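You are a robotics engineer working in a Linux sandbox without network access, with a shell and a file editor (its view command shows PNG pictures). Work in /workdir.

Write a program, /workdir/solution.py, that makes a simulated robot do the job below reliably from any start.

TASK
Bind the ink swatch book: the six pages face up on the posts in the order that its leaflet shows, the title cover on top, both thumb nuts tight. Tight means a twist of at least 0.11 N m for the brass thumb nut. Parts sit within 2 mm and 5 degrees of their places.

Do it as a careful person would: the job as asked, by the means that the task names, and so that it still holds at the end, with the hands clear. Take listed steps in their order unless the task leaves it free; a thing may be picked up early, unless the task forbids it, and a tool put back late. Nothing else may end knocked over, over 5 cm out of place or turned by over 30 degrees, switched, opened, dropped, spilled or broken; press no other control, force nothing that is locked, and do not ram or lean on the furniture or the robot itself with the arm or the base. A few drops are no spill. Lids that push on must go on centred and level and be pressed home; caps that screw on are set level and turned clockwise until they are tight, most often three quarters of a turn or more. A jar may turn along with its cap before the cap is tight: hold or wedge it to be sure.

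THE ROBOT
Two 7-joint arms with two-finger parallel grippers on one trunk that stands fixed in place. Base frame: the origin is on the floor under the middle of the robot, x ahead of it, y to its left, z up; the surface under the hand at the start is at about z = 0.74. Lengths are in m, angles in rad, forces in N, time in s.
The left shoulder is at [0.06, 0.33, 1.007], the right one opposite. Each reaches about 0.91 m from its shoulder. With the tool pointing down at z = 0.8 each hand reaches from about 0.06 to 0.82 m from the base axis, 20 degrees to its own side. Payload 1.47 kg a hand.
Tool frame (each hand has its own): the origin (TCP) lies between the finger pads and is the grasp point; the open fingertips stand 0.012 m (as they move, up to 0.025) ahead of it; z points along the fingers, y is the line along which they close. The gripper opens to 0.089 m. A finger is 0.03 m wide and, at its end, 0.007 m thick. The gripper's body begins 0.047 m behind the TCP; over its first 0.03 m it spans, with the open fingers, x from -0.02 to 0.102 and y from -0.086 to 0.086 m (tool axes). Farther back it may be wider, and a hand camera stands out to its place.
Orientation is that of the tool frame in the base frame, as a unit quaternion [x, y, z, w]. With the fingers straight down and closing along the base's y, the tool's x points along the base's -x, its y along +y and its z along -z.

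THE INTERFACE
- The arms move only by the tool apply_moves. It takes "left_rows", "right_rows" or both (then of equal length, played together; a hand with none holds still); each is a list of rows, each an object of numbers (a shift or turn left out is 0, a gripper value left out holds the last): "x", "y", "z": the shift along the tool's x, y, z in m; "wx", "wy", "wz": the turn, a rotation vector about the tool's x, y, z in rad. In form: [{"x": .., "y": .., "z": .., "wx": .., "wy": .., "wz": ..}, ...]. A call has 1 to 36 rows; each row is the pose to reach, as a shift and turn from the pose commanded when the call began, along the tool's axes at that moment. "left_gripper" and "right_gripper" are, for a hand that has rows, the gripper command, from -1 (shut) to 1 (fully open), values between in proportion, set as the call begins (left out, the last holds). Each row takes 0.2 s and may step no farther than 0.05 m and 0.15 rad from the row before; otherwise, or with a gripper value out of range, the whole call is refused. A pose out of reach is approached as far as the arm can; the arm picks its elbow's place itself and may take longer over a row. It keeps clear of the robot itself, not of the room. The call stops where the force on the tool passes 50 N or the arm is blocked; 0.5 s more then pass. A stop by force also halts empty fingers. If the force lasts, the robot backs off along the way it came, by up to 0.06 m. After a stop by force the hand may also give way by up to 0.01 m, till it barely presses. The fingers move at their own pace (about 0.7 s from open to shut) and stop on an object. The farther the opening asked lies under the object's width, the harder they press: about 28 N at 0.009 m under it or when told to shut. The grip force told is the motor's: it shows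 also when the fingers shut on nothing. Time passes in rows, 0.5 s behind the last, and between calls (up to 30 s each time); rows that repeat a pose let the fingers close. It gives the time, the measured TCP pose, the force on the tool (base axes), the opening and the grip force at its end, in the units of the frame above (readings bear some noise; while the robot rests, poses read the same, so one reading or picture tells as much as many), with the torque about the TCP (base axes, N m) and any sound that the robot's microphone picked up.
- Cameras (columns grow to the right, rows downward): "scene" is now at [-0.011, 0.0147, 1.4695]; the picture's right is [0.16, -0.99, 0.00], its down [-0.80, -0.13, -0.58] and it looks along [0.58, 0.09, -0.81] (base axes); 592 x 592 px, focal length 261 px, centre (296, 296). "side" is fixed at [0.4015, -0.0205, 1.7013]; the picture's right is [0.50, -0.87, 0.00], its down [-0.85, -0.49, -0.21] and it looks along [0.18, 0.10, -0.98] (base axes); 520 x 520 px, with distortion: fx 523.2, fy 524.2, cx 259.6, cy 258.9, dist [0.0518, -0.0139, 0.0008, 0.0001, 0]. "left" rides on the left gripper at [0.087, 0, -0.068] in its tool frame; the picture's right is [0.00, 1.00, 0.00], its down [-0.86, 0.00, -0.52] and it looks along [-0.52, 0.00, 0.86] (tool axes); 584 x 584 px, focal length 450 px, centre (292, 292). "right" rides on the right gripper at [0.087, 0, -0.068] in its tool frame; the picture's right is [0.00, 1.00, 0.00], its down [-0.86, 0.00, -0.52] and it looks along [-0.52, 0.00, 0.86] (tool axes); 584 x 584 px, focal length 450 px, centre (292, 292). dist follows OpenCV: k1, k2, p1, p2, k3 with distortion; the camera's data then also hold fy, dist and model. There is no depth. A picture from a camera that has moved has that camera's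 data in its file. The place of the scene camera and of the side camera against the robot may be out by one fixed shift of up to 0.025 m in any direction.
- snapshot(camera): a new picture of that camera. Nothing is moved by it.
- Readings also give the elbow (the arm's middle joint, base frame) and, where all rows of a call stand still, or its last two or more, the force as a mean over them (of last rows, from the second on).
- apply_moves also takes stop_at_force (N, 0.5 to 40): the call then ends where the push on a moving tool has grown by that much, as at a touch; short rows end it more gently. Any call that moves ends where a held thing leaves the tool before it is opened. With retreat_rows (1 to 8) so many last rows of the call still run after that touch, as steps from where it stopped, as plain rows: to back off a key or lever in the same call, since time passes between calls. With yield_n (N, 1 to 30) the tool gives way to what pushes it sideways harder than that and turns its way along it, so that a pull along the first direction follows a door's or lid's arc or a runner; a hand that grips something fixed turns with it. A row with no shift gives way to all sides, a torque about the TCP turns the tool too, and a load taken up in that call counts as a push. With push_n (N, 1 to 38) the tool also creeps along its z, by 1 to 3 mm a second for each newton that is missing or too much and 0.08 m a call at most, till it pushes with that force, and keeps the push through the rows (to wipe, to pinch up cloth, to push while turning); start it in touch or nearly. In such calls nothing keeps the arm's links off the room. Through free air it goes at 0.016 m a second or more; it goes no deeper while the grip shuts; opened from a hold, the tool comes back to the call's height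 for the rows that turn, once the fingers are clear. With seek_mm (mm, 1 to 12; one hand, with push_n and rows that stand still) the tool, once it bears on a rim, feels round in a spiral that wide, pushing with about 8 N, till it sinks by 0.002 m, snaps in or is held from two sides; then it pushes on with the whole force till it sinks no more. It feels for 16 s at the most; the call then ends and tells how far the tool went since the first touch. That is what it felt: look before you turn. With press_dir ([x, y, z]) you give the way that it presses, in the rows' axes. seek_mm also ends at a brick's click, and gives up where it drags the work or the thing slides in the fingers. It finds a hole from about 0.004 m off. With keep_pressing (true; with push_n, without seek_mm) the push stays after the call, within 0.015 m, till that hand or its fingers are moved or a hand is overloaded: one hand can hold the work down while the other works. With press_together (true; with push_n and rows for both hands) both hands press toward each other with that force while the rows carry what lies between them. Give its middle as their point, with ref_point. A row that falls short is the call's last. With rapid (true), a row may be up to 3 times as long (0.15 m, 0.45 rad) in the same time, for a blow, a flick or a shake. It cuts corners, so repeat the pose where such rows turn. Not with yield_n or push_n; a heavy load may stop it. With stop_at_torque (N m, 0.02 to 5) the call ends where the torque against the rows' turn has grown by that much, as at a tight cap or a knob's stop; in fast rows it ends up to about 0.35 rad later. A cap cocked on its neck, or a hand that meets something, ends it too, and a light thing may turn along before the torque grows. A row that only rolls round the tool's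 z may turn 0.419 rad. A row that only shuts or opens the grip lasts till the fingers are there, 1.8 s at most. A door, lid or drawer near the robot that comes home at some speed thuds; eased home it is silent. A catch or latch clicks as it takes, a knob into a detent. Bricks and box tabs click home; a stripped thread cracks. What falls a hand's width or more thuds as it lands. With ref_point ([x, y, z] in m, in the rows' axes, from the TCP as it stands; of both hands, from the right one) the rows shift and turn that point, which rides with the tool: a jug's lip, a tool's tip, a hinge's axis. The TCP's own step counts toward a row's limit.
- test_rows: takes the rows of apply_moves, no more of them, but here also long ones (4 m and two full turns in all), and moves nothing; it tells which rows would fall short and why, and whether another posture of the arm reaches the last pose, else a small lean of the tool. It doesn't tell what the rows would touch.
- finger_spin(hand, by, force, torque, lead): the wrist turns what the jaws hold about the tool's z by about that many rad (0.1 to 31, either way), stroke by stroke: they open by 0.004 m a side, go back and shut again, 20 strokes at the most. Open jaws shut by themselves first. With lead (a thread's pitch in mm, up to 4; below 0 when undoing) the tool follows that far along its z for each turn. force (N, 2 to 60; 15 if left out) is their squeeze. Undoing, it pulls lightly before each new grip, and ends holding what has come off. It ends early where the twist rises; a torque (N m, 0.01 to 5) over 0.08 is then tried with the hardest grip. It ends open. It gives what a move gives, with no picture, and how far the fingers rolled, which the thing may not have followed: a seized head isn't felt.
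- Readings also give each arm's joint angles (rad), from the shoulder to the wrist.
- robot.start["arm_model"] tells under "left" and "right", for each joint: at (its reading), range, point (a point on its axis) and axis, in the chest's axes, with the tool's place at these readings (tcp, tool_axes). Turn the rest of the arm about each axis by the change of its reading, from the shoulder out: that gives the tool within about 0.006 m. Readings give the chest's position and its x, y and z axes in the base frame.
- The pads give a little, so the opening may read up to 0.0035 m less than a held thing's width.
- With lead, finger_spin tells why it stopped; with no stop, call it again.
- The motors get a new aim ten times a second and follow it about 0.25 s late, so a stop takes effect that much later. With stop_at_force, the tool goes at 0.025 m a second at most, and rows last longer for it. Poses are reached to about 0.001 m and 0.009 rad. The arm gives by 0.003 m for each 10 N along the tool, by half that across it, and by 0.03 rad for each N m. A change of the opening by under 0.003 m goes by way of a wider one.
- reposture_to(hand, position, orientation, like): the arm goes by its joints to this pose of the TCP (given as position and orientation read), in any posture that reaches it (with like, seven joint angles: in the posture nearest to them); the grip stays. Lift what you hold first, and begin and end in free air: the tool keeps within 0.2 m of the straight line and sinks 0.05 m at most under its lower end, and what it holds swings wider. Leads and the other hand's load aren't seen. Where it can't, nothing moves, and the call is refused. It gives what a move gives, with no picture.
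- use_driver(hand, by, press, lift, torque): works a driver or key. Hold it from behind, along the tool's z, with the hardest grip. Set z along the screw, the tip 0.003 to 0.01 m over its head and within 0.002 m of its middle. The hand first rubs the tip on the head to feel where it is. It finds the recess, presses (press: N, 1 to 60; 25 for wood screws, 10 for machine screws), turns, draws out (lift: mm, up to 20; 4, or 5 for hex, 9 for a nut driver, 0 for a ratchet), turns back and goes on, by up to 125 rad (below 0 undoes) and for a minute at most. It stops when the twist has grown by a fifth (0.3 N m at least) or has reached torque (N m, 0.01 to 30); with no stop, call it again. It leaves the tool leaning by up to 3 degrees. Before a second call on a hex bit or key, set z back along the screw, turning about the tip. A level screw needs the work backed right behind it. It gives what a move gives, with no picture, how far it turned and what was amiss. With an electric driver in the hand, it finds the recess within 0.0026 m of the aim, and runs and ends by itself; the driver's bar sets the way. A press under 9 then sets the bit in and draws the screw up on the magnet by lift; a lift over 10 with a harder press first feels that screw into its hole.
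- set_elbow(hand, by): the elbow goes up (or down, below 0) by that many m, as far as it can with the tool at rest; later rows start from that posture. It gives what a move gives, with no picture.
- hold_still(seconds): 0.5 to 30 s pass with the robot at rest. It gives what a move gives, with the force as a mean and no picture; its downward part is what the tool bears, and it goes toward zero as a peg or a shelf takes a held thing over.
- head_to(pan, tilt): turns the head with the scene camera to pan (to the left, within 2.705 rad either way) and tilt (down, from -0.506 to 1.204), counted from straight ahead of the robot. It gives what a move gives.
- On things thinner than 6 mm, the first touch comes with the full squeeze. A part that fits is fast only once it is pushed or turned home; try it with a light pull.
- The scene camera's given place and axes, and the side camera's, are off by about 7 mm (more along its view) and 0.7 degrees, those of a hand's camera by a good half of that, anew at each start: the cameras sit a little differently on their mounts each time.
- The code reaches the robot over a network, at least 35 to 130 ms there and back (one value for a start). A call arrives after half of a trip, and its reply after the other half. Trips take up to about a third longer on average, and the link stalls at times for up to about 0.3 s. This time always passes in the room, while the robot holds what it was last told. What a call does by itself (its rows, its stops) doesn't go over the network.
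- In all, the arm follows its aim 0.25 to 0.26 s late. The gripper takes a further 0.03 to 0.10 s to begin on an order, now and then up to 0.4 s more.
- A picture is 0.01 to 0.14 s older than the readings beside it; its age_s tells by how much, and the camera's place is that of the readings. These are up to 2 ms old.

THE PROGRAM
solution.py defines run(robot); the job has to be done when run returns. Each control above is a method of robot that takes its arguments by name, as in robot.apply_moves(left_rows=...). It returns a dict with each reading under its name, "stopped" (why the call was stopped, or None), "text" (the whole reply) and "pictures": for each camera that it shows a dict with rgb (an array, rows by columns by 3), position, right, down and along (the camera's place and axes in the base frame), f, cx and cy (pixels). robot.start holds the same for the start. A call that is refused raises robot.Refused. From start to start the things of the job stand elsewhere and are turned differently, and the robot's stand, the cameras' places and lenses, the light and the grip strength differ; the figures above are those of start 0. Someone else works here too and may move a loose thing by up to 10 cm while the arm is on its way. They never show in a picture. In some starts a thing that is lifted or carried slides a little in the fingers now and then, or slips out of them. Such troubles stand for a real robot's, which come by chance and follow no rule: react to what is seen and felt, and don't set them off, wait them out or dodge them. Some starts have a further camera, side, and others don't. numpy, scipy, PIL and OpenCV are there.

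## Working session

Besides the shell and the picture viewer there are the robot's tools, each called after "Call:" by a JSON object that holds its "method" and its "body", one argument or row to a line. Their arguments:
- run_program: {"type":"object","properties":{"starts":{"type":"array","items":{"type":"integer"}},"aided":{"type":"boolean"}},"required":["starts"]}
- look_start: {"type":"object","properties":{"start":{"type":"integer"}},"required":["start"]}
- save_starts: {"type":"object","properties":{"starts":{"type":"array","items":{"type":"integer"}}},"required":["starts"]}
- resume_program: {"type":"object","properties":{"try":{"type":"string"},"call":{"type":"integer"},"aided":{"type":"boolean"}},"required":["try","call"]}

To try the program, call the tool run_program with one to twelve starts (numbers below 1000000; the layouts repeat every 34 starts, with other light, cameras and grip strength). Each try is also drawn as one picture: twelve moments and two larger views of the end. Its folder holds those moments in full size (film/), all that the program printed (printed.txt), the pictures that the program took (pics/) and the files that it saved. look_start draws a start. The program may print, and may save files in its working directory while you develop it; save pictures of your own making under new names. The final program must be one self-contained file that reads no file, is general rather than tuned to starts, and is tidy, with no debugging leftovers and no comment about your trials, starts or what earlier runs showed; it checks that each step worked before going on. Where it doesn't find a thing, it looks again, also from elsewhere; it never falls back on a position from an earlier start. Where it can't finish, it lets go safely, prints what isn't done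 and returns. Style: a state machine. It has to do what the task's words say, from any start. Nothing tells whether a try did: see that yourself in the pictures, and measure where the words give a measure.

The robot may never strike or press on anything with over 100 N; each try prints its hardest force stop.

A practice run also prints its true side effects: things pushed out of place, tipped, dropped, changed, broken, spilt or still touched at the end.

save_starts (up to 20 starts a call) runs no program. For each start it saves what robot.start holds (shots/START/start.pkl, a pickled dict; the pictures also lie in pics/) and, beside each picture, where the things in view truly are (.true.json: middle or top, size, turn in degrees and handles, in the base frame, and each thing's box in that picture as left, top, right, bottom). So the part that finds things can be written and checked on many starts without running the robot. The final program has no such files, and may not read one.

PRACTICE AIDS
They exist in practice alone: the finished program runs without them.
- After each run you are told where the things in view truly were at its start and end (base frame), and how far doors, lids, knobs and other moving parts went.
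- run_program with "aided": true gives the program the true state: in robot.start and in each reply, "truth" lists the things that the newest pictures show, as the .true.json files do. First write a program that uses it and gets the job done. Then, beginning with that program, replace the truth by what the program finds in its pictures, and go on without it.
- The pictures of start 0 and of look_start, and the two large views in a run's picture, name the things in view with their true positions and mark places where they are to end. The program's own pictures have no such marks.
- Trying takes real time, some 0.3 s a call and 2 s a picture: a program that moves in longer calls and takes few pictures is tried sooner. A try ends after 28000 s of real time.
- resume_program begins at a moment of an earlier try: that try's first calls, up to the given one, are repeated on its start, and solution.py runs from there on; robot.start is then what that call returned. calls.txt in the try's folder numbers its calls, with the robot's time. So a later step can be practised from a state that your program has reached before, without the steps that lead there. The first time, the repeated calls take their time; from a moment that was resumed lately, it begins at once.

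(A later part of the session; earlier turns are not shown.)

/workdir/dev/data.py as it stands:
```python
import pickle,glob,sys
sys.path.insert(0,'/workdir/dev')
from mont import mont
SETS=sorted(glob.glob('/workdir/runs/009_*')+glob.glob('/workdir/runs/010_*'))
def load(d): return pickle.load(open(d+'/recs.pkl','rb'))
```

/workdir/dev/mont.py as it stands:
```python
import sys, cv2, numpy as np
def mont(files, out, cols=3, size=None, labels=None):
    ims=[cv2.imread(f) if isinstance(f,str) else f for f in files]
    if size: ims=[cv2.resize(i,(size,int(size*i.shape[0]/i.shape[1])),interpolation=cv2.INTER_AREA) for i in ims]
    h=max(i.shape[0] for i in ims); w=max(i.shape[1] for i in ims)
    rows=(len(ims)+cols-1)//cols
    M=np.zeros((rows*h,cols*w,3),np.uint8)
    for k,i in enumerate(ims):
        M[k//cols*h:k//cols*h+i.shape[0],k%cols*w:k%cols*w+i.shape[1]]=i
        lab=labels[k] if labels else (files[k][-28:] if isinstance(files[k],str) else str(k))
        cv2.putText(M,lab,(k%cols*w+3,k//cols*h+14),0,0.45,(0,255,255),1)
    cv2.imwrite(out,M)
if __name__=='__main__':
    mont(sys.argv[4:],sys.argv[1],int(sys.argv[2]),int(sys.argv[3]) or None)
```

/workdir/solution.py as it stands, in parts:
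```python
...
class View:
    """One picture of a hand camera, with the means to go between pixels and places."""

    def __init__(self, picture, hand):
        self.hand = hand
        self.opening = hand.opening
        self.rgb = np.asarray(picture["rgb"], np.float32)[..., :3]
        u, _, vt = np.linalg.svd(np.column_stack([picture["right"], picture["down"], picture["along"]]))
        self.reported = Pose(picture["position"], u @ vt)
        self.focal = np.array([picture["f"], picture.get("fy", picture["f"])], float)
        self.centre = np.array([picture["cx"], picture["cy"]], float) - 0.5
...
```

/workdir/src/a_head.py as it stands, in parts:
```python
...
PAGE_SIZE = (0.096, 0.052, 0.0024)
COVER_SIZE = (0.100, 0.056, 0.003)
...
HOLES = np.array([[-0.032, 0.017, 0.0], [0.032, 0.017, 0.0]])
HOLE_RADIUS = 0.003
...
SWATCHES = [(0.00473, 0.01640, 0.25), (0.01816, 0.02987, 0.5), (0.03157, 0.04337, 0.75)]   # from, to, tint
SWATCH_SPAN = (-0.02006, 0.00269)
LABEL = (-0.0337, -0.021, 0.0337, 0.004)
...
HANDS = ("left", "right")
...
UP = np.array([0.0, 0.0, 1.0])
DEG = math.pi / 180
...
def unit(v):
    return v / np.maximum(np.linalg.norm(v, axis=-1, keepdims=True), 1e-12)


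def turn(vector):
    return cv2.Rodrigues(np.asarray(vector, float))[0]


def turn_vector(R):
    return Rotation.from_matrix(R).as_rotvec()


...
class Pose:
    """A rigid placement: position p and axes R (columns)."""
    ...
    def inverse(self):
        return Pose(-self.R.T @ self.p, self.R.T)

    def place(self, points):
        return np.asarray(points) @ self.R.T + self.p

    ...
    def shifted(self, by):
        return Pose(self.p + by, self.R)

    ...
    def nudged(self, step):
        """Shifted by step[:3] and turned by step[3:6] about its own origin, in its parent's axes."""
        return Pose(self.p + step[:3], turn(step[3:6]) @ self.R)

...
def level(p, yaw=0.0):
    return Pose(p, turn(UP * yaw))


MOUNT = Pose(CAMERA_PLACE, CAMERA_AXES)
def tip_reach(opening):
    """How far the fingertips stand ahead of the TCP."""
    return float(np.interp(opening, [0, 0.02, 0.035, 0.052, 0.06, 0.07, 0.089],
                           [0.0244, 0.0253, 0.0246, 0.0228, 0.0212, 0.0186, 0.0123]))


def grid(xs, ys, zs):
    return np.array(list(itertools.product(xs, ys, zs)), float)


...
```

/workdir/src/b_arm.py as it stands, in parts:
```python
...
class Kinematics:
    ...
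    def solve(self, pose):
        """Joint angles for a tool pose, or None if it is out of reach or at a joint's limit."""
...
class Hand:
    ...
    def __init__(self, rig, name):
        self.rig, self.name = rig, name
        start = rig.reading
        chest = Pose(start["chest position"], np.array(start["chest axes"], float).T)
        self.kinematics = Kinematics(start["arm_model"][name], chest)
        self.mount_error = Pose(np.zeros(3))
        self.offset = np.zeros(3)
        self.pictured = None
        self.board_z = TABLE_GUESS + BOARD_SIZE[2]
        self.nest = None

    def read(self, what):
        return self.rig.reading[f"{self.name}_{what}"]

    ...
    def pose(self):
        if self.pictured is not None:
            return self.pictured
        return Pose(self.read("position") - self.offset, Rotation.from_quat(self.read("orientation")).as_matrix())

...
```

View /workdir/dev/m1.png

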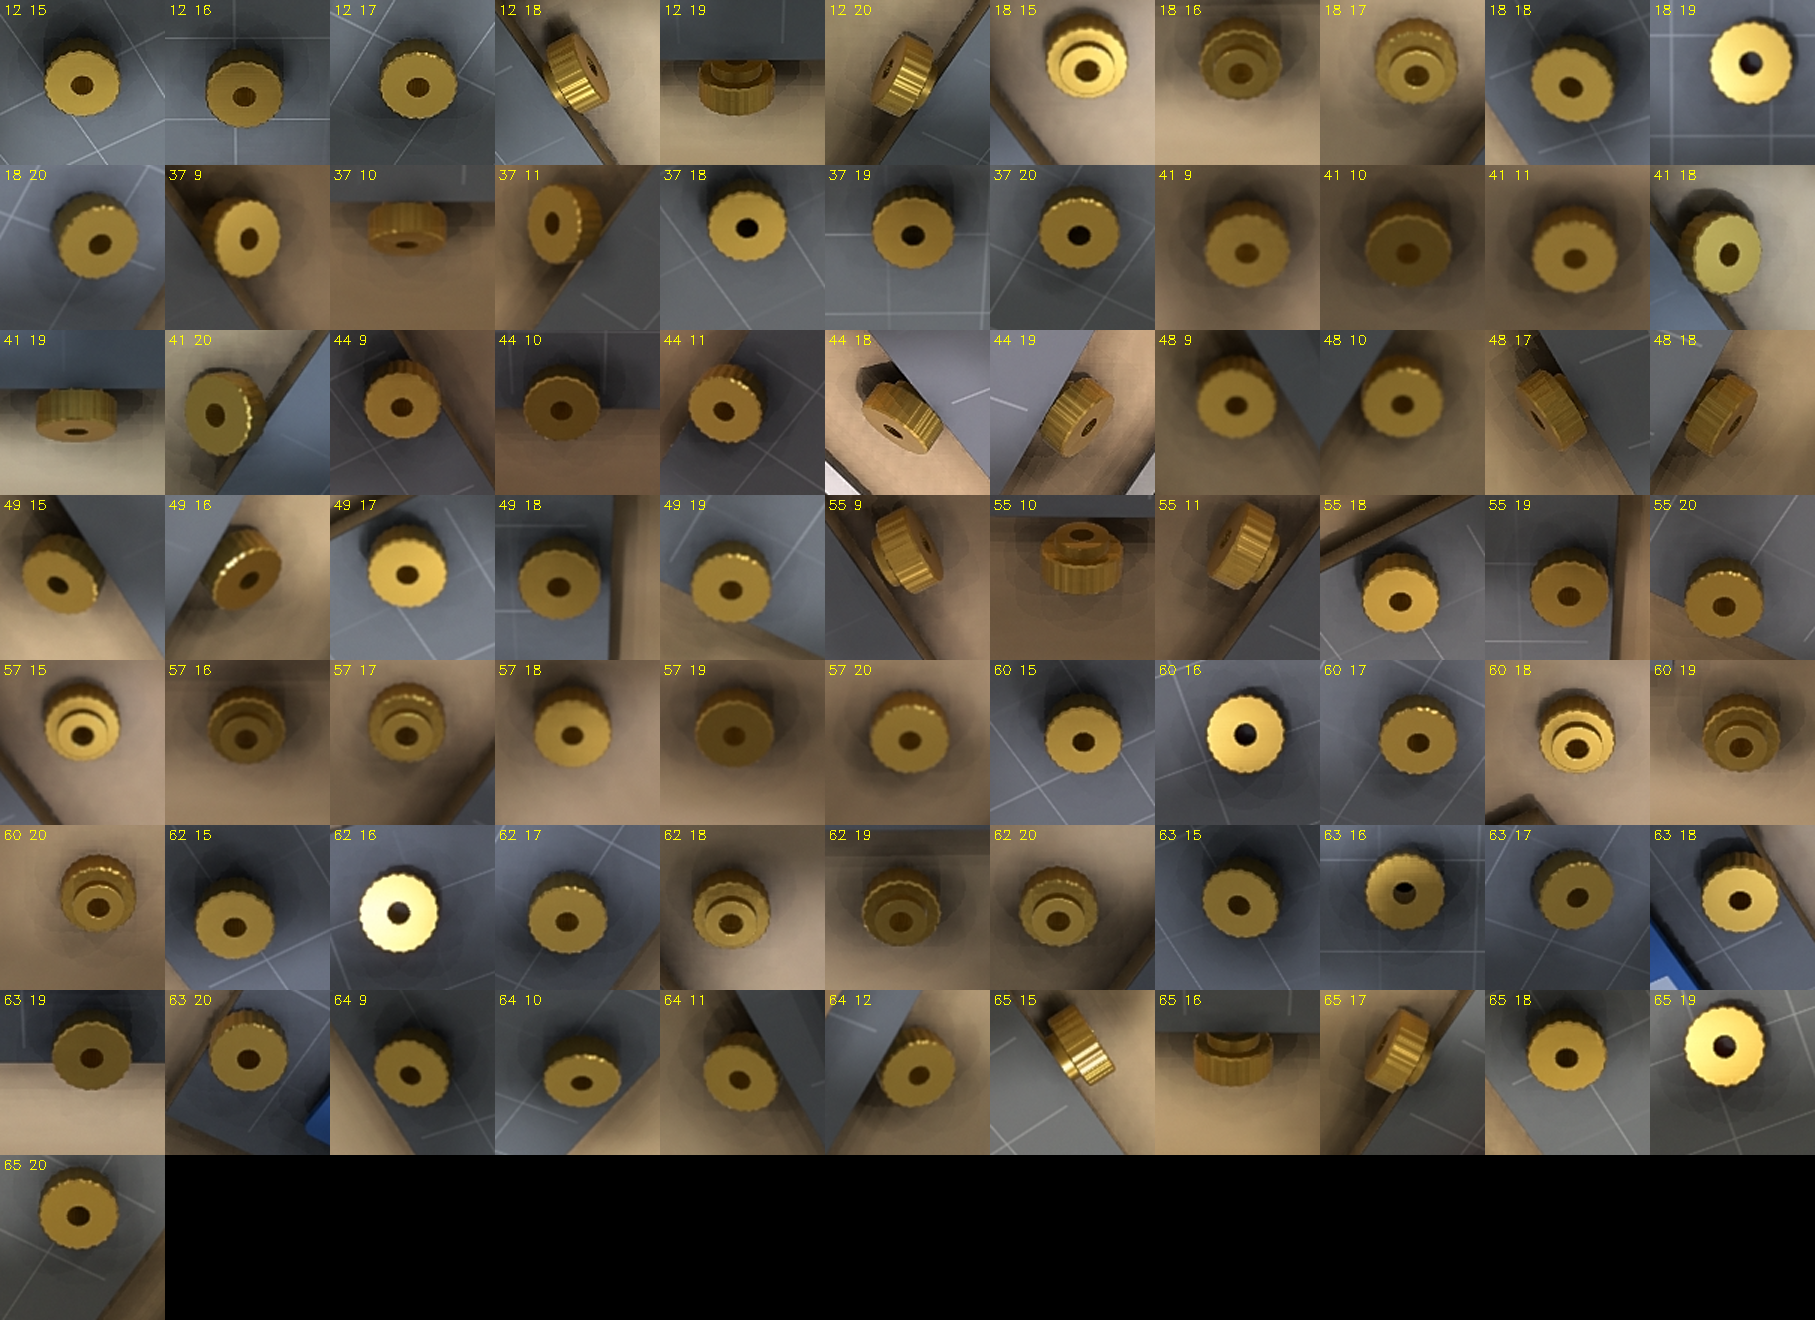

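View /workdir/dev/m2.png

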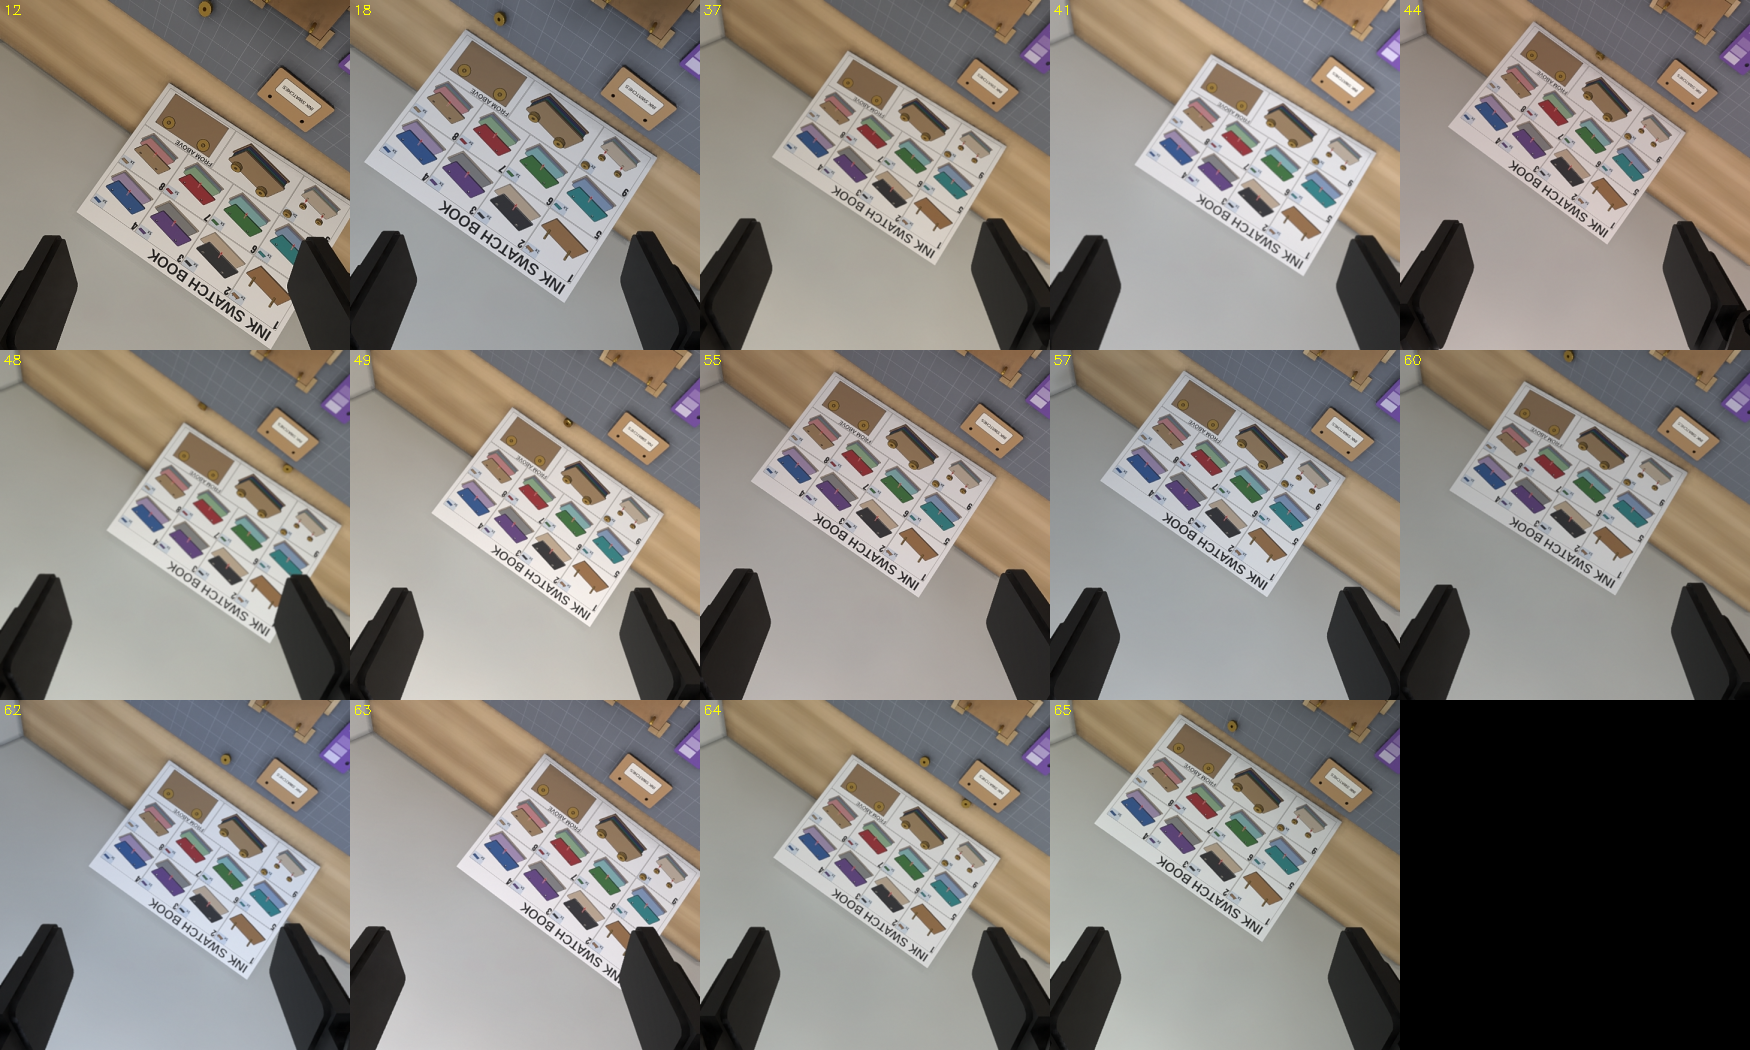

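```bash
cd /workdir; cat > src/c_view.py <<'E'


# ---------------------------------------------------------------- pictures
def sample(image, pixels):
    """Bilinear values of an image at pixel positions of any shape (..., 2)."""
    flat = np.asarray(pixels, np.float32).reshape(-1, 2)
    count = len(flat)
    flat = np.vstack([flat, np.zeros((1024 - count % 1024, 2), np.float32)]).reshape(-1, 1024, 2)
    values = cv2.remap(image, flat, None, cv2.INTER_LINEAR, borderMode=cv2.BORDER_REPLICATE)
    return values.reshape(-1, *image.shape[2:])[:count].reshape(*np.shape(pixels)[:-1], *image.shape[2:])


def blur(image, sigma):
    return cv2.GaussianBlur(image, (0, 0), sigma)


class View:
    """One picture of a hand camera, with the means to go between pixels and places."""

    def __init__(self, picture, hand):
        self.hand = hand
        self.opening = hand.opening
        self.raw = blur(np.asarray(picture["rgb"], np.float32)[..., :3], 0.6)
        u, _, vt = np.linalg.svd(np.column_stack([picture["right"], picture["down"], picture["along"]]))
        self.reported = Pose(picture["position"], u @ vt)
        self.focal = np.array([picture["f"], picture.get("fy", picture["f"])], float)
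        self.centre = np.array([picture["cx"], picture["cy"]], float) - 0.5
        self.clear = self.mask_fingers()

    @property
    def rgb(self):
        return self.raw * self.hand.white_balance

    @property
    def tool(self):
        return self.reported.shifted(self.hand.frame_error) @ MOUNT.inverse()

    @property
    def camera(self):
        return self.reported.shifted(self.hand.frame_error) @ self.hand.mount_error

    def mask_fingers(self):
        clear = np.zeros(self.raw.shape[:2], np.uint8)
        clear[4:-4, 4:-4] = 1
        tip, inner = tip_reach(self.opening), self.opening / 2
        for side in (-1, 1):
            hull = np.vstack([grid([-0.016, 0.016], [inner - 0.001, inner + 0.008], [tip + 0.001, tip - 0.03]),
                              grid([-0.018, 0.018], [inner - 0.001, inner + 0.03], [tip - 0.04, -0.06])])
            pixels = self.pixels(self.tool.place(hull * [1, side, 1]))
            cv2.fillConvexPoly(clear, cv2.convexHull(pixels.round().astype(np.int32)), 0)
        return clear

    def pixels(self, points):
        local = self.camera.local(points)
        return local[..., :2] / np.maximum(local[..., 2:], 0.01) * self.focal + self.centre

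    def rays(self, pixels):
        flat = (np.asarray(pixels) - self.centre) / self.focal
        return unit(np.concatenate([flat, np.ones_like(flat[..., :1])], axis=-1) @ self.camera.R.T)

    def on_level(self, pixels, z):
        rays, origin = self.rays(pixels), self.camera.p
        return origin + rays * (z - origin[2]) / np.minimum(rays[..., 2:], -1e-3)

    def shows(self, points):
        return sample(self.clear, self.pixels(points)) > 0

    def flatten(self, image, plane, size, step):
        """The image as it lies on a plane: columns along the plane's x, rows along its y, centred on its origin."""
        camera = self.camera
        corner = plane.place([-(size[0] - 1) * step / 2, -(size[1] - 1) * step / 2, 0])
        lens = np.array([[self.focal[0], 0, self.centre[0]], [0, self.focal[1], self.centre[1]], [0, 0, 1]])
        warp = lens @ camera.R.T @ np.column_stack([plane.R[:, 0] * step, plane.R[:, 1] * step, corner - camera.p])
        return cv2.warpPerspective(image, warp, size, flags=cv2.INTER_LINEAR | cv2.WARP_INVERSE_MAP)


# ---------------------------------------------------------------- fitting shapes to pictures
class Edges:
    """Points along a part's edges, each with the direction across the edge from inside to outside.

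    sign is 1 where the inside is the brighter, -1 where it is the darker and 0 where it just differs.
    Edges of one kind share a common offset in the fit, which takes up the effect of blur and shading.
    """

    def __init__(self, points, across, sign, kind):
        self.points = np.asarray(points, float).reshape(-1, 3)
        self.across = np.broadcast_to(across, self.points.shape)
        self.sign = np.broadcast_to(sign, len(self.points))
        self.kind = np.broadcast_to(kind, len(self.points))

    def __add__(self, other):
        return Edges(*(np.concatenate([getattr(self, name), getattr(other, name)])
                       for name in ("points", "across", "sign", "kind")))

    def __getitem__(self, keep):
        return Edges(self.points[keep], self.across[keep], self.sign[keep], self.kind[keep])

    def placed(self, pose):
        return Edges(pose.place(self.points), self.across @ pose.R.T, self.sign, self.kind)


PRINT, HOLE, OUTLINE, METAL = range(4)


def line_edges(a, b, across, sign, kind, spacing=0.002):
    count = max(2, round(np.linalg.norm(np.subtract(b, a)) / spacing))
    return Edges(np.linspace(a, b, count), across, sign, kind)


def box_edges(x0, y0, x1, y1, z, sign, kind, corner=0.0015):
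    return (line_edges([x0 + corner, y0, z], [x1 - corner, y0, z], [0, -1, 0], sign, kind)
            + line_edges([x0 + corner, y1, z], [x1 - corner, y1, z], [0, 1, 0], sign, kind)
            + line_edges([x0, y0 + corner, z], [x0, y1 - corner, z], [-1, 0, 0], sign, kind)
            + line_edges([x1, y0 + corner, z], [x1, y1 - corner, z], [1, 0, 0], sign, kind))


def ring(count):
    angles = np.arange(count) * 2 * math.pi / count
    return np.column_stack([np.cos(angles), np.sin(angles), np.zeros(count)])


def ring_edges(centre, radius, count, sign, kind):
    return Edges(np.add(centre, radius * ring(count)), ring(count), sign, kind)


class Part:
    """A thing with a known shape. slack says how far a fit may take it from its anchor (shifts, then turns)."""

    def __init__(self, pose, slack):
        self.pose, self.anchor, self.slack = pose, pose, np.array(slack, float)
        self.support = 0.0
        self.seen = 0.0

    def edges(self, view):
        """The edges that this view can show, in the base frame."""
        raise NotImplementedError


class Match:
    """The edges of one part as found in one picture."""

    def __init__(self, part, view, reach):
        self.part, self.view = part, view
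        edges = part.edges(view)
        self.total = len(edges.points)
        edges = edges[view.shows(edges.points)]
        self.local, self.kind = part.pose.local(edges.points), edges.kind
        pixels = view.pixels(edges.points)
        sight = unit(edges.points - view.camera.p)
        along = unit(view.pixels(edges.points + 1e-4 * unit(np.cross(edges.across, part.pose.R[:, 2])
                                                            if part.flat else np.cross(edges.across, sight))) - pixels)
        self.normal = along[:, ::-1] * [1, -1]
        self.normal *= np.sign(np.sum(self.normal * (view.pixels(edges.points + 1e-4 * edges.across) - pixels), 1))[:, None]
        steps = np.arange(-reach - 1.5, reach + 1.51, 0.5)
        spots = pixels[:, None, None] + steps[:, None, None] * self.normal[:, None, None] + np.array([-1, 0, 1])[:, None] * along[:, None, None]
        profile = sample(view.raw, spots).mean(axis=2)
        fall = (profile[:, :-4] - profile[:, 4:]) / (profile.mean(axis=(1, 2))[:, None, None] + 15)
        response = np.where(edges.sign[:, None] == 0, np.sqrt((fall ** 2).mean(axis=2)), edges.sign[:, None] * fall.mean(axis=2))
        steps = steps[2:-2]
        peaks = (response[:, 1:-1] >= response[:, :-2]) & (response[:, 1:-1] >= response[:, 2:])
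        merit = peaks * np.clip(response[:, 1:-1], 0, None) ** 0.5 * np.exp(-(steps[1:-1] / reach) ** 2)
        best, rows = merit.argmax(axis=1) + 1, np.arange(len(pixels))
        before, top, after = (response[rows, best + k] for k in (-1, 0, 1))
        shift = steps[best] + 0.25 * (before - after) / np.minimum(before - 2 * top + after, -1e-6)
        self.found = pixels + np.clip(shift, -reach - 1, reach + 1)[:, None] * self.normal
        self.weight = np.clip((top - 0.02) / 0.06, 0, 1) * (merit[rows, best - 1] > 0)

    def linearise(self):
        """Residuals in pixels, and how they change as the part and as the camera's mount is moved."""
        camera, points = self.view.camera, self.part.pose.place(self.local)
        seen = camera.local(points)
        normal = self.normal * self.view.focal / seen[:, 2:]
        gradient = np.column_stack([normal, -np.sum(normal * seen[:, :2], 1) / seen[:, 2]])
        by_mount = -np.column_stack([gradient, np.cross(seen, gradient)])
        gradient = gradient @ camera.R.T
        by_part = np.column_stack([gradient, np.cross(points - self.part.pose.p, gradient)])
        return np.sum(self.normal * (self.view.pixels(points) - self.found), 1), by_part, by_mount


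def fit(parts, views, reaches=(8, 5, 3, 2), calibrate=None):
    """Move the parts (and the camera mount of the hand to calibrate) till their edges lie on those in the pictures."""
    mount = slice(6 * len(parts), 6 * len(parts) + 6)
    size = mount.stop + 4
    growth = np.zeros(4)
    for reach in reaches:
        matches = [(i, Match(part, view, reach)) for i, part in enumerate(parts) for view in views]
        for width in (reach, 0.5 * reach, 0.3 * reach):
            stiffness = np.r_[np.concatenate([part.slack for part in parts]),
                              [0.01] * 3 + [0.02] * 3 if calibrate else [1e-8] * 6, [0.1] * 4] ** -2.0
            strayed = np.r_[np.concatenate([np.r_[part.pose.p - part.anchor.p, turn_vector(part.pose.R @ part.anchor.R.T)]
                                            for part in parts]), np.zeros(6), growth]
            H, g = np.diag(stiffness), stiffness * strayed
            for i, match in matches:
                residual, by_part, by_mount = match.linearise()
                residual = residual + growth[match.kind]
                weight = match.weight / (1 + (residual / width) ** 2) ** 2
                J = np.column_stack([by_part, by_mount, np.eye(4)[match.kind]])
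                index = np.r_[6 * i:6 * i + 6, mount.start:size]
                H[np.ix_(index, index)] += J.T @ (J * weight[:, None])
                g[index] += J.T @ (weight * residual)
            scale = np.diag(H) ** -0.5
            step = -scale * np.linalg.solve(H * scale * scale[:, None], g * scale)
            for i, part in enumerate(parts):
                part.pose = part.pose.nudged(step[6 * i:6 * i + 6])
            if calibrate:
                calibrate.mount_error = calibrate.mount_error @ Pose(step[mount][:3], turn(step[mount][3:]))
            growth += step[mount.stop:]
    for i, part in enumerate(parts):
        own = [match for k, match in matches if k == i]
        hits = np.concatenate([(np.abs(match.linearise()[0] + growth[match.kind]) < 1.0) & (match.weight > 0.3) for match in own])
        part.support = hits.sum() / max(len(hits), 20)
        part.seen = max(len(match.local) / max(match.total, 1) for match in own)
    return matches, growth
E
python3 - <<'E'
import re
s=open('/workdir/src/b_arm.py').read()
s=s.replace("""        self.mount_error = Pose(np.zeros(3))
""","""        self.mount_error = Pose(np.zeros(3))
        self.frame_error = np.zeros(3)
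        self.white_balance = np.ones(3, np.float32)
""")
open('/workdir/src/b_arm.py','w').write(s)
E
cat > src/d_sheet.py <<'E'


# ---------------------------------------------------------------- the sheets
ON_A_LEVEL = (0.02, 0.02, 0.001, 0.004, 0.004, 0.3)
ANYHOW = (0.02, 0.02, 0.01, 0.2, 0.2, 0.3)


class Sheet(Part):
    """A page or the title cover. Its origin is the middle of its printed face, its holes lie toward +y."""
    flat = True

    def __init__(self, name, pose, slack=ANYHOW):
        super().__init__(pose, slack)
        self.name = name
        self.size = COVER_SIZE if name == "title" else PAGE_SIZE
        boxes = [LABEL] if name == "title" else [(x0, SWATCH_SPAN[0], x1, SWATCH_SPAN[1]) for x0, x1, _ in SWATCHES]
        self.face = ring_edges(HOLES[0], HOLE_RADIUS, 14, -1, HOLE) + ring_edges(HOLES[1], HOLE_RADIUS, 14, -1, HOLE)
        for box in boxes:
            self.face += box_edges(*box, 0.0, 1, PRINT)
        x, y = self.size[0] / 2, self.size[1] / 2
        self.outline = box_edges(-x, -y, x, y, 0.0, 0, OUTLINE, corner=0.005)

    def edges(self, view):
        outline = self.outline
        facing = np.sum(outline.across * (self.pose.local(view.camera.p) - outline.points), 1) > 0
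        outline = Edges(outline.points - np.outer(facing, UP * self.size[2]), outline.across, 0, OUTLINE)
        return (self.face + outline).placed(self.pose)
E
cat > dev/off.py <<'E'
import sys,glob,pickle,time,os
sys.path.insert(0,'/workdir/dev')
from data import *
for f in sorted(glob.glob('/workdir/src/[a-z]_*.py')): exec(compile(open(f).read(),f,'exec'))
np.set_printoptions(precision=2,suppress=True,linewidth=220)
class FakeHand:
    def __init__(s,name):
        s.name=name; s.mount_error=Pose(np.zeros(3)); s.frame_error=np.zeros(3); s.white_balance=np.ones(3,np.float32); s.opening=0.089
def dataset(d):
    recs=load(d); H={n:FakeHand(n) for n in HANDS}; th={}
    for r in recs:
        H[r['hand']].opening=r['opening']; r['view']=View(r['pic'],H[r['hand']])
        for t in r['truth']: th[(t['name'],tuple(t['centre']))]=t
    return recs,H,list(th.values())
def true_sheets(th):
    out=[]
    for t in th:
        if 'swatch page' in t['name']: out.append(Sheet(t['name'].split()[0],level([*t['centre'][:2],0.7624],t['yaw']*DEG)))
        if 'title' in t['name']: out.append(Sheet('title',level([*t['centre'][:2],0.763],t['yaw']*DEG)))
    return out
def draw(view,parts,scale=2,found=True,crop=None,reach=2):
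    im=cv2.resize(np.clip(view.raw[...,::-1],0,255).astype(np.uint8),None,fx=scale,fy=scale,interpolation=cv2.INTER_CUBIC)
    allp=[]
    for p in parts:
        m=Match(p,view,reach)
        if not len(m.local): continue
        r=m.linearise()[0]; px=view.pixels(p.pose.place(m.local)); allp.append(px)
        for q,rr,w in zip(px,r,m.weight):
            cv2.circle(im,tuple(((q+0.5)*scale-0.5).round().astype(int).tolist()),1 if scale>2 else 0,(0,255,0) if abs(rr)<1 and w>0.3 else (0,0,255),-1)
    if crop and allp:
        c=(np.vstack(allp).mean(0)*scale).astype(int); im=cv2.getRectSubPix(im,(crop,crop),(float(c[0]),float(c[1])))
    return im
E
cat > dev/t_cal.py <<'E'
from off import *
for d in SETS:
    recs,H,th=dataset(d)
    for n,h in H.items():
        views=[r['view'] for r in recs if r['hand']==n and r['tag']=='cal']
        C=np.array([t for t in th if 'board' in t['name']][0]['centre'])
        sheets=[s for s in true_sheets(th) if s.name!='title' and (s.pose.p[1]>C[1])==(n=='left')]
        for s in sheets: s.slack=np.array([0.02,0.02,0.02,0.01,0.01,0.3])
        t=time.time()
        m,gr=fit(sheets,views,(20,14,10,6,4,3,2,2),h)
        res=np.concatenate([mm.linearise()[0]+gr[mm.kind] for _,mm in m])
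        print(d[-2:],n[0],'mount',h.mount_error.p*1e3,turn_vector(h.mount_error.R)/DEG,'med %.2f'%np.median(abs(res)),gr[:3],np.array([s.support for s in sheets]),' '.join(str((s.pose.p-s.anchor.p)*1e3) for s in sheets),'%.1fs'%(time.time()-t))
E
cd dev; python3 t_cal.py
```

```text
12 l mount [-3.14 -2.51  3.65] [-0.23 -0.16 -0.03] med 0.21 [-0.14  0.17 -0.14] [0.97 0.96 0.94] [-0.13  0.24  0.61] [0.5  0.84 1.12] [0.17 0.58 0.86] 0.3s
12 r mount [ 0.78  0.7  -6.39] [0.33 0.12 0.77] med 0.17 [-0.16  0.21 -0.15] [0.93 0.97 0.95] [ 0.   -0.23  0.66] [-0.6  -0.79  0.31] [ 0.64 -0.13  0.6 ] 0.3s
18 l mount [ 3.06 -1.08  0.45] [-0.1  -0.1   0.35] med 0.19 [-0.11  0.12 -0.15] [0.94 0.97 0.93] [-0.94 -0.69  0.64] [ 0.36 -0.28  0.66] [-0.3  -0.56  0.68] 0.3s
18 r mount [-1.91  3.16  6.01] [0.18 0.01 0.67] med 0.24 [-0.06  0.08 -0.12] [0.91 0.96 0.95] [-0.72  0.5  -0.03] [-1.36  0.06  0.11] [-0.01  0.6  -0.18] 0.3s
37 l mount [ 0.83  4.62 -3.62] [ 0.57  0.18 -0.23] med 0.18 [-0.07  0.03 -0.07] [0.95 0.96 0.94] [0.22 0.67 1.1 ] [-0.43  1.17  1.57] [-0.09  0.9   1.27] 0.3s
37 r mount [-0.56  5.03  0.82] [ 0.13 -0.48  1.51] med 0.26 [-0.07  0.15 -0.08] [0.9  0.98 0.95] [1.05 0.87 0.48] [-0.84  0.53  0.46] [2.93 1.05 0.14] 0.3s
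41 l mount [-1.74 -0.96  6.66] [-0.1   0.03 -0.15] med 0.22 [-0.05 -0.06 -0.01] [0.92 0.96 0.93] [-0.48 -0.23  1.09] [-0.89  0.02  0.91] [-0.67 -0.25  0.92] 0.3s
41 r mount [3.04 0.78 3.44] [ 0.59 -0.27  0.66] med 0.26 [-0.09  0.13 -0.1 ] [0.91 0.96 0.96] [-0.61  0.89  0.16] [-1.8   0.63  0.14] [0.57 1.04 0.15] 0.3s
44 l mount [ 1.35  1.62 -9.06] [ 0.02  0.45 -1.76] med 0.24 [-0.09  0.05 -0.11] [0.93 0.98 0.93] [ 1.56 -0.29  0.92] [-2.63 -0.02  1.14] [-0.52 -0.24  0.92] 0.3s
44 r mount [ 0.19 -4.13 -1.69] [-0.69  0.01 -0.54] med 0.23 [-0.15  0.22 -0.14] [0.93 0.96 0.96] [ 0.1   1.03 -0.08] [ 1.05  0.56 -0.29] [-0.84  1.13 -0.36] 0.3s
48 l mount [-0.2   1.05 -0.21] [-0.44  0.38 -0.36] med 0.26 [-0.04 -0.11 -0.03] [0.96 0.96 0.93] [0.02 0.2  0.61] [-0.64  0.45  0.91] [-0.28  0.32  0.6 ] 0.3s
48 r mount [ 3.52 -1.56  1.14] [-0.27 -0.06 -0.21] med 0.20 [-0.15  0.21 -0.12] [0.94 0.94 0.96] [0.51 0.6  0.63] [0.75 0.1  0.5 ] [0.3  0.66 0.49] 0.3s
49 l mount [ 1.96 -4.27 -4.74] [ 0.08 -0.18 -0.12] med 0.19 [-0.07  0.01 -0.07] [0.94 0.96 0.93] [-0.19 -0.19  0.93] [-0.83  0.14  1.06] [-0.51 -0.08  0.96] 0.3s
49 r mount [4.36 0.06 1.07] [ 0.03 -0.51  0.68] med 0.22 [-0.05  0.05 -0.11] [0.92 0.96 0.96] [-0.26  0.98 -0.18] [-1.39  0.56 -0.18] [ 0.93  0.96 -0.04] 0.3s
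55 l mount [-1.64  4.34  7.02] [-0.26  0.09  0.3 ] med 0.20 [-0.11  0.14 -0.13] [0.96 0.95 0.93] [-0.83 -0.81  0.79] [ 0.68 -0.19  1.01] [-0.09 -0.5   0.92] 0.3s
55 r mount [ 0.8  -3.79 -3.75] [0.19 0.07 0.03] med 0.21 [-0.11  0.15 -0.12] [0.87 0.95 0.96] [-1.1  -0.16 -0.08] [-1.6  -0.47 -0.09] [-0.58 -0.1  -0.29] 0.3s
57 l mount [ 1.87 -2.96  1.61] [-0.14 -0.28  1.12] med 0.22 [-0.1   0.12 -0.14] [0.96 0.96 0.93] [-1.87  0.64  1.61] [0.88 1.21 1.89] [-0.5   0.88  1.68] 0.3s
57 r mount [-0.7   0.54 -4.4 ] [-0.21  0.48 -0.85] med 0.17 [-0.04  0.05 -0.07] [0.91 0.97 0.96] [ 0.57  0.96 -0.87] [ 1.84  0.59 -0.96] [-0.63  0.94 -0.64] 0.3s
60 l mount [ 4.21 -2.63 -0.82] [-0.37 -0.36  2.12] med 0.19 [-0.06  0.02 -0.06] [0.94 0.96 0.93] [-2.77 -0.11  0.79] [2.92 0.15 0.93] [ 0.07 -0.07  0.85] 0.3s
60 r mount [-1.3   0.92 -4.64] [-0.03 -0.41  0.29] med 0.27 [-0.09  0.14 -0.13] [0.94 0.97 0.95] [-0.7  0.1 -0.1] [-1.31 -0.32 -0.37] [-0.06  0.08 -0.17] 0.3s
62 l mount [ 1.72  1.53 -5.31] [ 0.1  -0.03  0.33] med 0.21 [-0.07 -0.02 -0.06] [0.95 0.97 0.93] [0.74 0.08 1.48] [0.95 0.51 1.72] [0.85 0.3  1.55] 0.3s
62 r mount [ 2.33 -1.67 -2.09] [ 0.14  0.2  -0.33] med 0.23 [-0.09  0.13 -0.17] [0.91 0.96 0.96] [ 0.68 -0.58  0.35] [ 1.89 -1.06  0.2 ] [-0.44 -0.55  0.31] 0.3s
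63 l mount [4.08 1.35 5.97] [-0.36  0.34 -0.88] med 0.18 [-0.1   0.07 -0.09] [0.96 0.96 0.93] [0.46 0.13 0.9 ] [-2.17  0.48  1.17] [-0.85  0.29  1.01] 0.3s
63 r mount [-3.06  2.45 -3.81] [-0.29  0.42 -0.5 ] med 0.23 [-0.11  0.15 -0.1 ] [0.91 0.96 0.98] [-0.04  1.27 -0.17] [ 0.81  0.65 -0.39] [-0.89  1.29  0.07] 0.3s
64 l mount [-0.96 -0.82 -6.89] [-0.18  0.05 -0.39] med 0.18 [-0.07  0.01 -0.08] [0.96 0.97 0.93] [-0.26  0.45  0.67] [-1.61  0.76  1.48] [-0.92  0.66  1.  ] 0.3s
64 r mount [ 1.86 -3.11 -3.36] [-0.13 -0.55  0.92] med 0.25 [-0.04  0.09 -0.09] [0.86 0.98 0.96] [-0.22  1.63  0.07] [-1.07  1.31  0.06] [0.69 1.75 0.07] 0.3s
65 l mount [1.3  1.51 1.86] [ 0.27 -0.27  1.39] med 0.30 [-0.08  0.06 -0.1 ] [0.95 0.97 0.95] [-2.75 -0.05  0.54] [1.94 0.42 1.43] [-0.42  0.34  0.99] 0.3s
65 r mount [ 1.15  4.65 -0.19] [ 0.19 -0.27  0.96] med 0.28 [-0.09  0.11 -0.02] [0.89 0.95 0.82] [0.04 1.17 0.04] [-1.81  0.84  0.08] [ 1.96  1.6  -0.33] 0.3s
```

```bash
cd /workdir/dev; cat > t_cal.py <<'E'
from off import *
for d in SETS:
    recs,H,th=dataset(d)
    for n,h in H.items():
        views=[r['view'] for r in recs if r['hand']==n and r['tag']=='cal']
        C=np.array([t for t in th if 'board' in t['name']][0]['centre'])
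        sheets=[s for s in true_sheets(th) if s.name!='title' and (s.pose.p[1]>C[1])==(n=='left')]
        sheets.sort(key=lambda s:s.pose.p[1])
        for s in sheets: s.slack=np.array([0.02,0.02,0.02,0.01,0.01,0.3])
        t=time.time()
        m,gr=fit(sheets,views,(20,14,10,6,4,3,2,2),h)
        views=[r['view'] for r in recs if r['hand']==n and r['tag'] not in ('leaflet',)]
        m,gr=fit(sheets,views,(14,10,6,4,3,2,2),h)
        res=np.concatenate([mm.linearise()[0]+gr[mm.kind] for _,mm in m])
        print(d[-2:],n[0],'mount',h.mount_error.p*1e3,turn_vector(h.mount_error.R)/DEG,'med %.2f'%np.median(abs(res)),np.array([s.support for s in sheets]),' '.join(str(np.r_[(s.pose.p-s.anchor.p)*1e3,turn_vector(s.pose.R@s.anchor.R.T)[2]/DEG]) for s in sheets),'%.1fs'%(time.time()-t))
E
python3 t_cal.py
```

```text
12 l mount [-3.1  -1.91  3.73] [-0.08 -0.17 -0.32] med 0.21 [0.97 0.95 0.96] [0.24 0.29 0.68 0.08] [0.17 0.56 0.88 0.1 ] [0.07 0.78 1.26 0.03] 0.6s
12 r mount [-0.01  1.2  -6.13] [0.45 0.33 0.34] med 0.23 [0.98 0.89 0.94] [ 0.08 -0.64  0.22 -0.  ] [-0.03 -0.25  0.57  0.05] [-0.09 -0.32  0.45  0.07] 0.7s
18 l mount [ 2.89 -1.27  0.51] [-0.14 -0.05 -0.17] med 0.18 [0.94 0.94 0.96] [-0.18 -0.67  0.56  0.06] [-0.29 -0.58  0.62  0.12] [-0.4  -0.3   0.65  0.02] 0.6s
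18 r mount [-2.24  3.23  6.29] [0.2  0.1  0.22] med 0.26 [0.93 0.84 0.92] [-0.66  0.18  0.   -0.01] [-0.74  0.44 -0.27 -0.02] [-0.69  0.48 -0.26 -0.  ] 0.7s
37 l mount [ 1.34  4.78 -3.17] [ 0.61  0.05 -0.09] med 0.19 [0.91 0.93 0.97] [-0.07  0.9   0.95  0.08] [-0.1   0.88  1.06  0.06] [-0.22  1.    1.52 -0.01] 0.6s
37 r mount [-2.12  5.17  1.24] [ 0.16 -0.06  0.33] med 0.27 [0.95 0.89 0.96] [ 0.92  0.57 -0.05 -0.13] [ 0.98  0.85 -0.15 -0.06] [ 1.05  0.9  -0.01 -0.06] 0.6s
41 l mount [-1.55 -1.07  6.97] [-0.12 -0.01 -0.12] med 0.22 [0.9  0.93 0.97] [-0.58 -0.05  0.79  0.1 ] [-0.67 -0.26  0.79  0.1 ] [-0.84 -0.09  0.84  0.06] 0.6s
41 r mount [1.72 0.62 3.73] [ 0.55  0.07 -0.12] med 0.26 [0.94 0.89 0.96] [-0.58  0.73 -0.09  0.06] [-0.64  0.89 -0.16  0.01] [-0.69  0.87  0.03  0.  ] 0.6s
44 l mount [ 2.51  1.26 -8.6 ] [-0.06  0.15 -0.37] med 0.23 [0.93 0.93 0.96] [-0.51 -0.18  0.74  0.01] [-0.52 -0.26  0.66  0.04] [-0.57 -0.1   0.81 -0.03] 0.6s
44 r mount [ 1.56 -3.39 -1.51] [-0.52 -0.35 -0.  ] med 0.24 [0.96 0.91 0.95] [ 0.17  0.72 -0.3   0.04] [ 0.06  1.   -0.06  0.03] [-0.03  1.   -0.15  0.06] 0.6s
48 l mount [ 0.07  0.97 -0.23] [-0.45  0.31 -0.2 ] med 0.24 [0.96 0.94 0.97] [-0.23  0.22  0.55  0.02] [-0.29  0.3   0.55  0.06] [-0.38  0.46  0.87  0.04] 0.6s
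48 r mount [ 4.05 -1.28  1.7 ] [-0.21 -0.2  -0.1 ] med 0.19 [0.95 0.92 0.96] [0.55 0.36 0.35 0.  ] [ 0.47  0.55  0.55 -0.03] [ 0.45  0.38  0.52 -0.02] 0.6s
49 l mount [ 2.18 -4.1  -4.57] [ 0.12 -0.23 -0.03] med 0.18 [0.94 0.94 0.97] [-0.36 -0.1   0.89  0.1 ] [-0.51 -0.08  0.93  0.13] [-0.69  0.07  1.04  0.08] 0.6s
49 r mount [3.48 0.05 1.12] [ 0.03 -0.28 -0.17] med 0.25 [0.93 0.9  0.95] [-0.09  0.58 -0.46  0.05] [-0.26  0.99 -0.19  0.02] [-0.36  0.91 -0.    0.05] 0.6s
55 l mount [-1.76  4.5   7.34] [-0.22  0.13 -0.26] med 0.19 [0.92 0.94 0.96] [-0.08 -0.64  0.48  0.07] [-0.12 -0.56  0.54  0.07] [-0.16 -0.28  0.9  -0.03] 0.6s
55 r mount [ 0.6  -3.66 -3.68] [ 0.22  0.12 -0.37] med 0.19 [0.95 0.89 0.97] [-1.   -0.38 -0.12  0.03] [-1.1  -0.19 -0.16  0.08] [-1.16 -0.13 -0.24  0.03] 0.6s
57 l mount [ 0.65 -2.9   2.15] [-0.12  0.03  0.18] med 0.20 [0.95 0.94 0.97] [-0.47  0.91  1.43  0.07] [-0.48  0.87  1.52  0.03] [-0.63  1.01  1.74  0.  ] 0.6s
57 r mount [ 0.08  0.4  -4.19] [-0.24  0.28 -0.01] med 0.20 [0.94 0.87 0.93] [ 0.59  0.7  -1.04 -0.09] [ 0.56  0.92 -1.07 -0.  ] [ 0.62  0.86 -0.83 -0.05] 0.7s
60 l mount [ 2.32 -2.69 -0.63] [-0.36  0.12  0.17] med 0.23 [0.93 0.94 0.97] [ 0.17 -0.03  0.77  0.04] [ 0.1  -0.1   0.86  0.08] [-0.03  0.08  0.99  0.03] 0.6s
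60 r mount [-1.78  1.07 -4.48] [-0.01 -0.28 -0.17] med 0.28 [0.95 0.85 0.93] [-0.61 -0.27 -0.47  0.01] [-0.65  0.07 -0.19 -0.04] [-0.77 -0.05 -0.16  0.05] 0.8s
62 l mount [ 1.72  1.36 -4.83] [ 0.06 -0.03  0.2 ] med 0.21 [0.93 0.95 0.97] [0.92 0.29 1.3  0.09] [0.88 0.31 1.41 0.07] [0.73 0.34 1.61 0.01] 0.6s
62 r mount [ 2.93 -1.66 -1.65] [0.13 0.05 0.41] med 0.23 [0.97 0.89 0.94] [ 0.82 -0.91  0.11 -0.01] [ 0.65 -0.61  0.05  0.03] [ 0.62 -0.73 -0.   -0.  ] 0.8s
63 l mount [4.94 1.57 6.19] [-0.32  0.1  -0.05] med 0.16 [0.96 0.94 0.97] [-0.81  0.22  0.84  0.03] [-0.85  0.29  0.95  0.06] [-0.93  0.41  1.1   0.01] 0.7s
63 r mount [-2.09  2.57 -3.32] [-0.25  0.17 -0.08] med 0.27 [0.91 0.86 0.91] [ 0.19  0.97 -0.5   0.03] [-0.05  1.28 -0.6   0.09] [-0.22  1.16 -0.06  0.07] 0.9s
64 l mount [-0.74 -0.85 -6.98] [-0.18 -0.01  0.06] med 0.18 [0.97 0.94 0.96] [-0.92  0.43  0.71 -0.01] [-0.92  0.66  0.99  0.02] [-0.93  0.81  1.44 -0.05] 0.7s
64 r mount [ 0.39 -2.74 -3.3 ] [-0.04 -0.18  0.35] med 0.23 [0.98 0.88 0.97] [-0.15  1.34  0.12 -0.05] [-0.25  1.64  0.09  0.01] [-0.27  1.69  0.07  0.02] 0.6s
65 l mount [-0.62  1.29  2.27] [ 0.22  0.24 -0.14] med 0.29 [0.96 0.95 0.98] [-0.44  0.1   0.45  0.05] [-0.39  0.35  0.85  0.  ] [-0.42  0.32  1.27 -0.06] 0.6s
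65 r mount [0.06 4.93 0.28] [ 0.25  0.03 -0.31] med 0.26 [0.92 0.89 0.86] [ 0.08  1.06 -0.08 -0.04] [-0.01  1.19 -0.08 -0.01] [-0.03  1.23 -0.35  0.07] 0.7s
```

```bash
cd /workdir/dev; cat >> off.py <<'E'
def calibrated(d):
    recs,H,th=dataset(d); f='/workdir/dev/cache_'+os.path.basename(d)+'.pkl'
    C=np.array([t for t in th if 'board' in t['name']][0]['centre'])-[0.035,0,0]
    if os.path.exists(f):
        for n,(p,R,e) in pickle.load(open(f,'rb')).items(): H[n].mount_error=Pose(p,R); H[n].frame_error=e
        return recs,H,th,C
    for n,h in H.items():
        sheets=[s for s in true_sheets(th) if s.name!='title' and (s.pose.p[1]>C[1])==(n=='left')]
        for s in sheets: s.slack=np.array([0.02,0.02,0.02,0.01,0.01,0.3])
        fit(sheets,[r['view'] for r in recs if r['hand']==n and r['tag']=='cal'],(20,14,10,6,4,3,2,2),h)
        fit(sheets,[r['view'] for r in recs if r['hand']==n and r['tag']!='leaflet'],(14,10,6,4,3,2,2),h)
        h.frame_error=-np.mean([s.pose.p-s.anchor.p for s in sheets],0)
    pickle.dump({n:(h.mount_error.p,h.mount_error.R,h.frame_error) for n,h in H.items()},open(f,'wb'))
    return recs,H,th,C
E
python3 - <<'E'
from off import *
ims=[]
for d in SETS[:9]:
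    recs,H,th,C=calibrated(d)
    for r in recs:
        if r['tag']=='nest':
            v=r['view']; c=v.pixels(np.array([C[0]+0.017,C[1],0.765]))
            im=cv2.getRectSubPix(r['pic']['rgb'][...,::-1].copy(),(140,240),tuple(c.tolist())); im=cv2.resize(im,None,fx=2,fy=2,interpolation=cv2.INTER_CUBIC)
            for s in (-1,1):
                for z in (0.755,0.782):
                    for q in v.pixels(np.array([C[0]+0.017,C[1]+0.032*s,z])+ring(8)*0.0023): cv2.circle(im,tuple(((q-c+[70,120])*2-0.5).round().astype(int).tolist()),0,(255,255,0),-1)
            ims.append(im)
mont(ims[:14],'m1.png',7)
E
```

```text
(no output)
```

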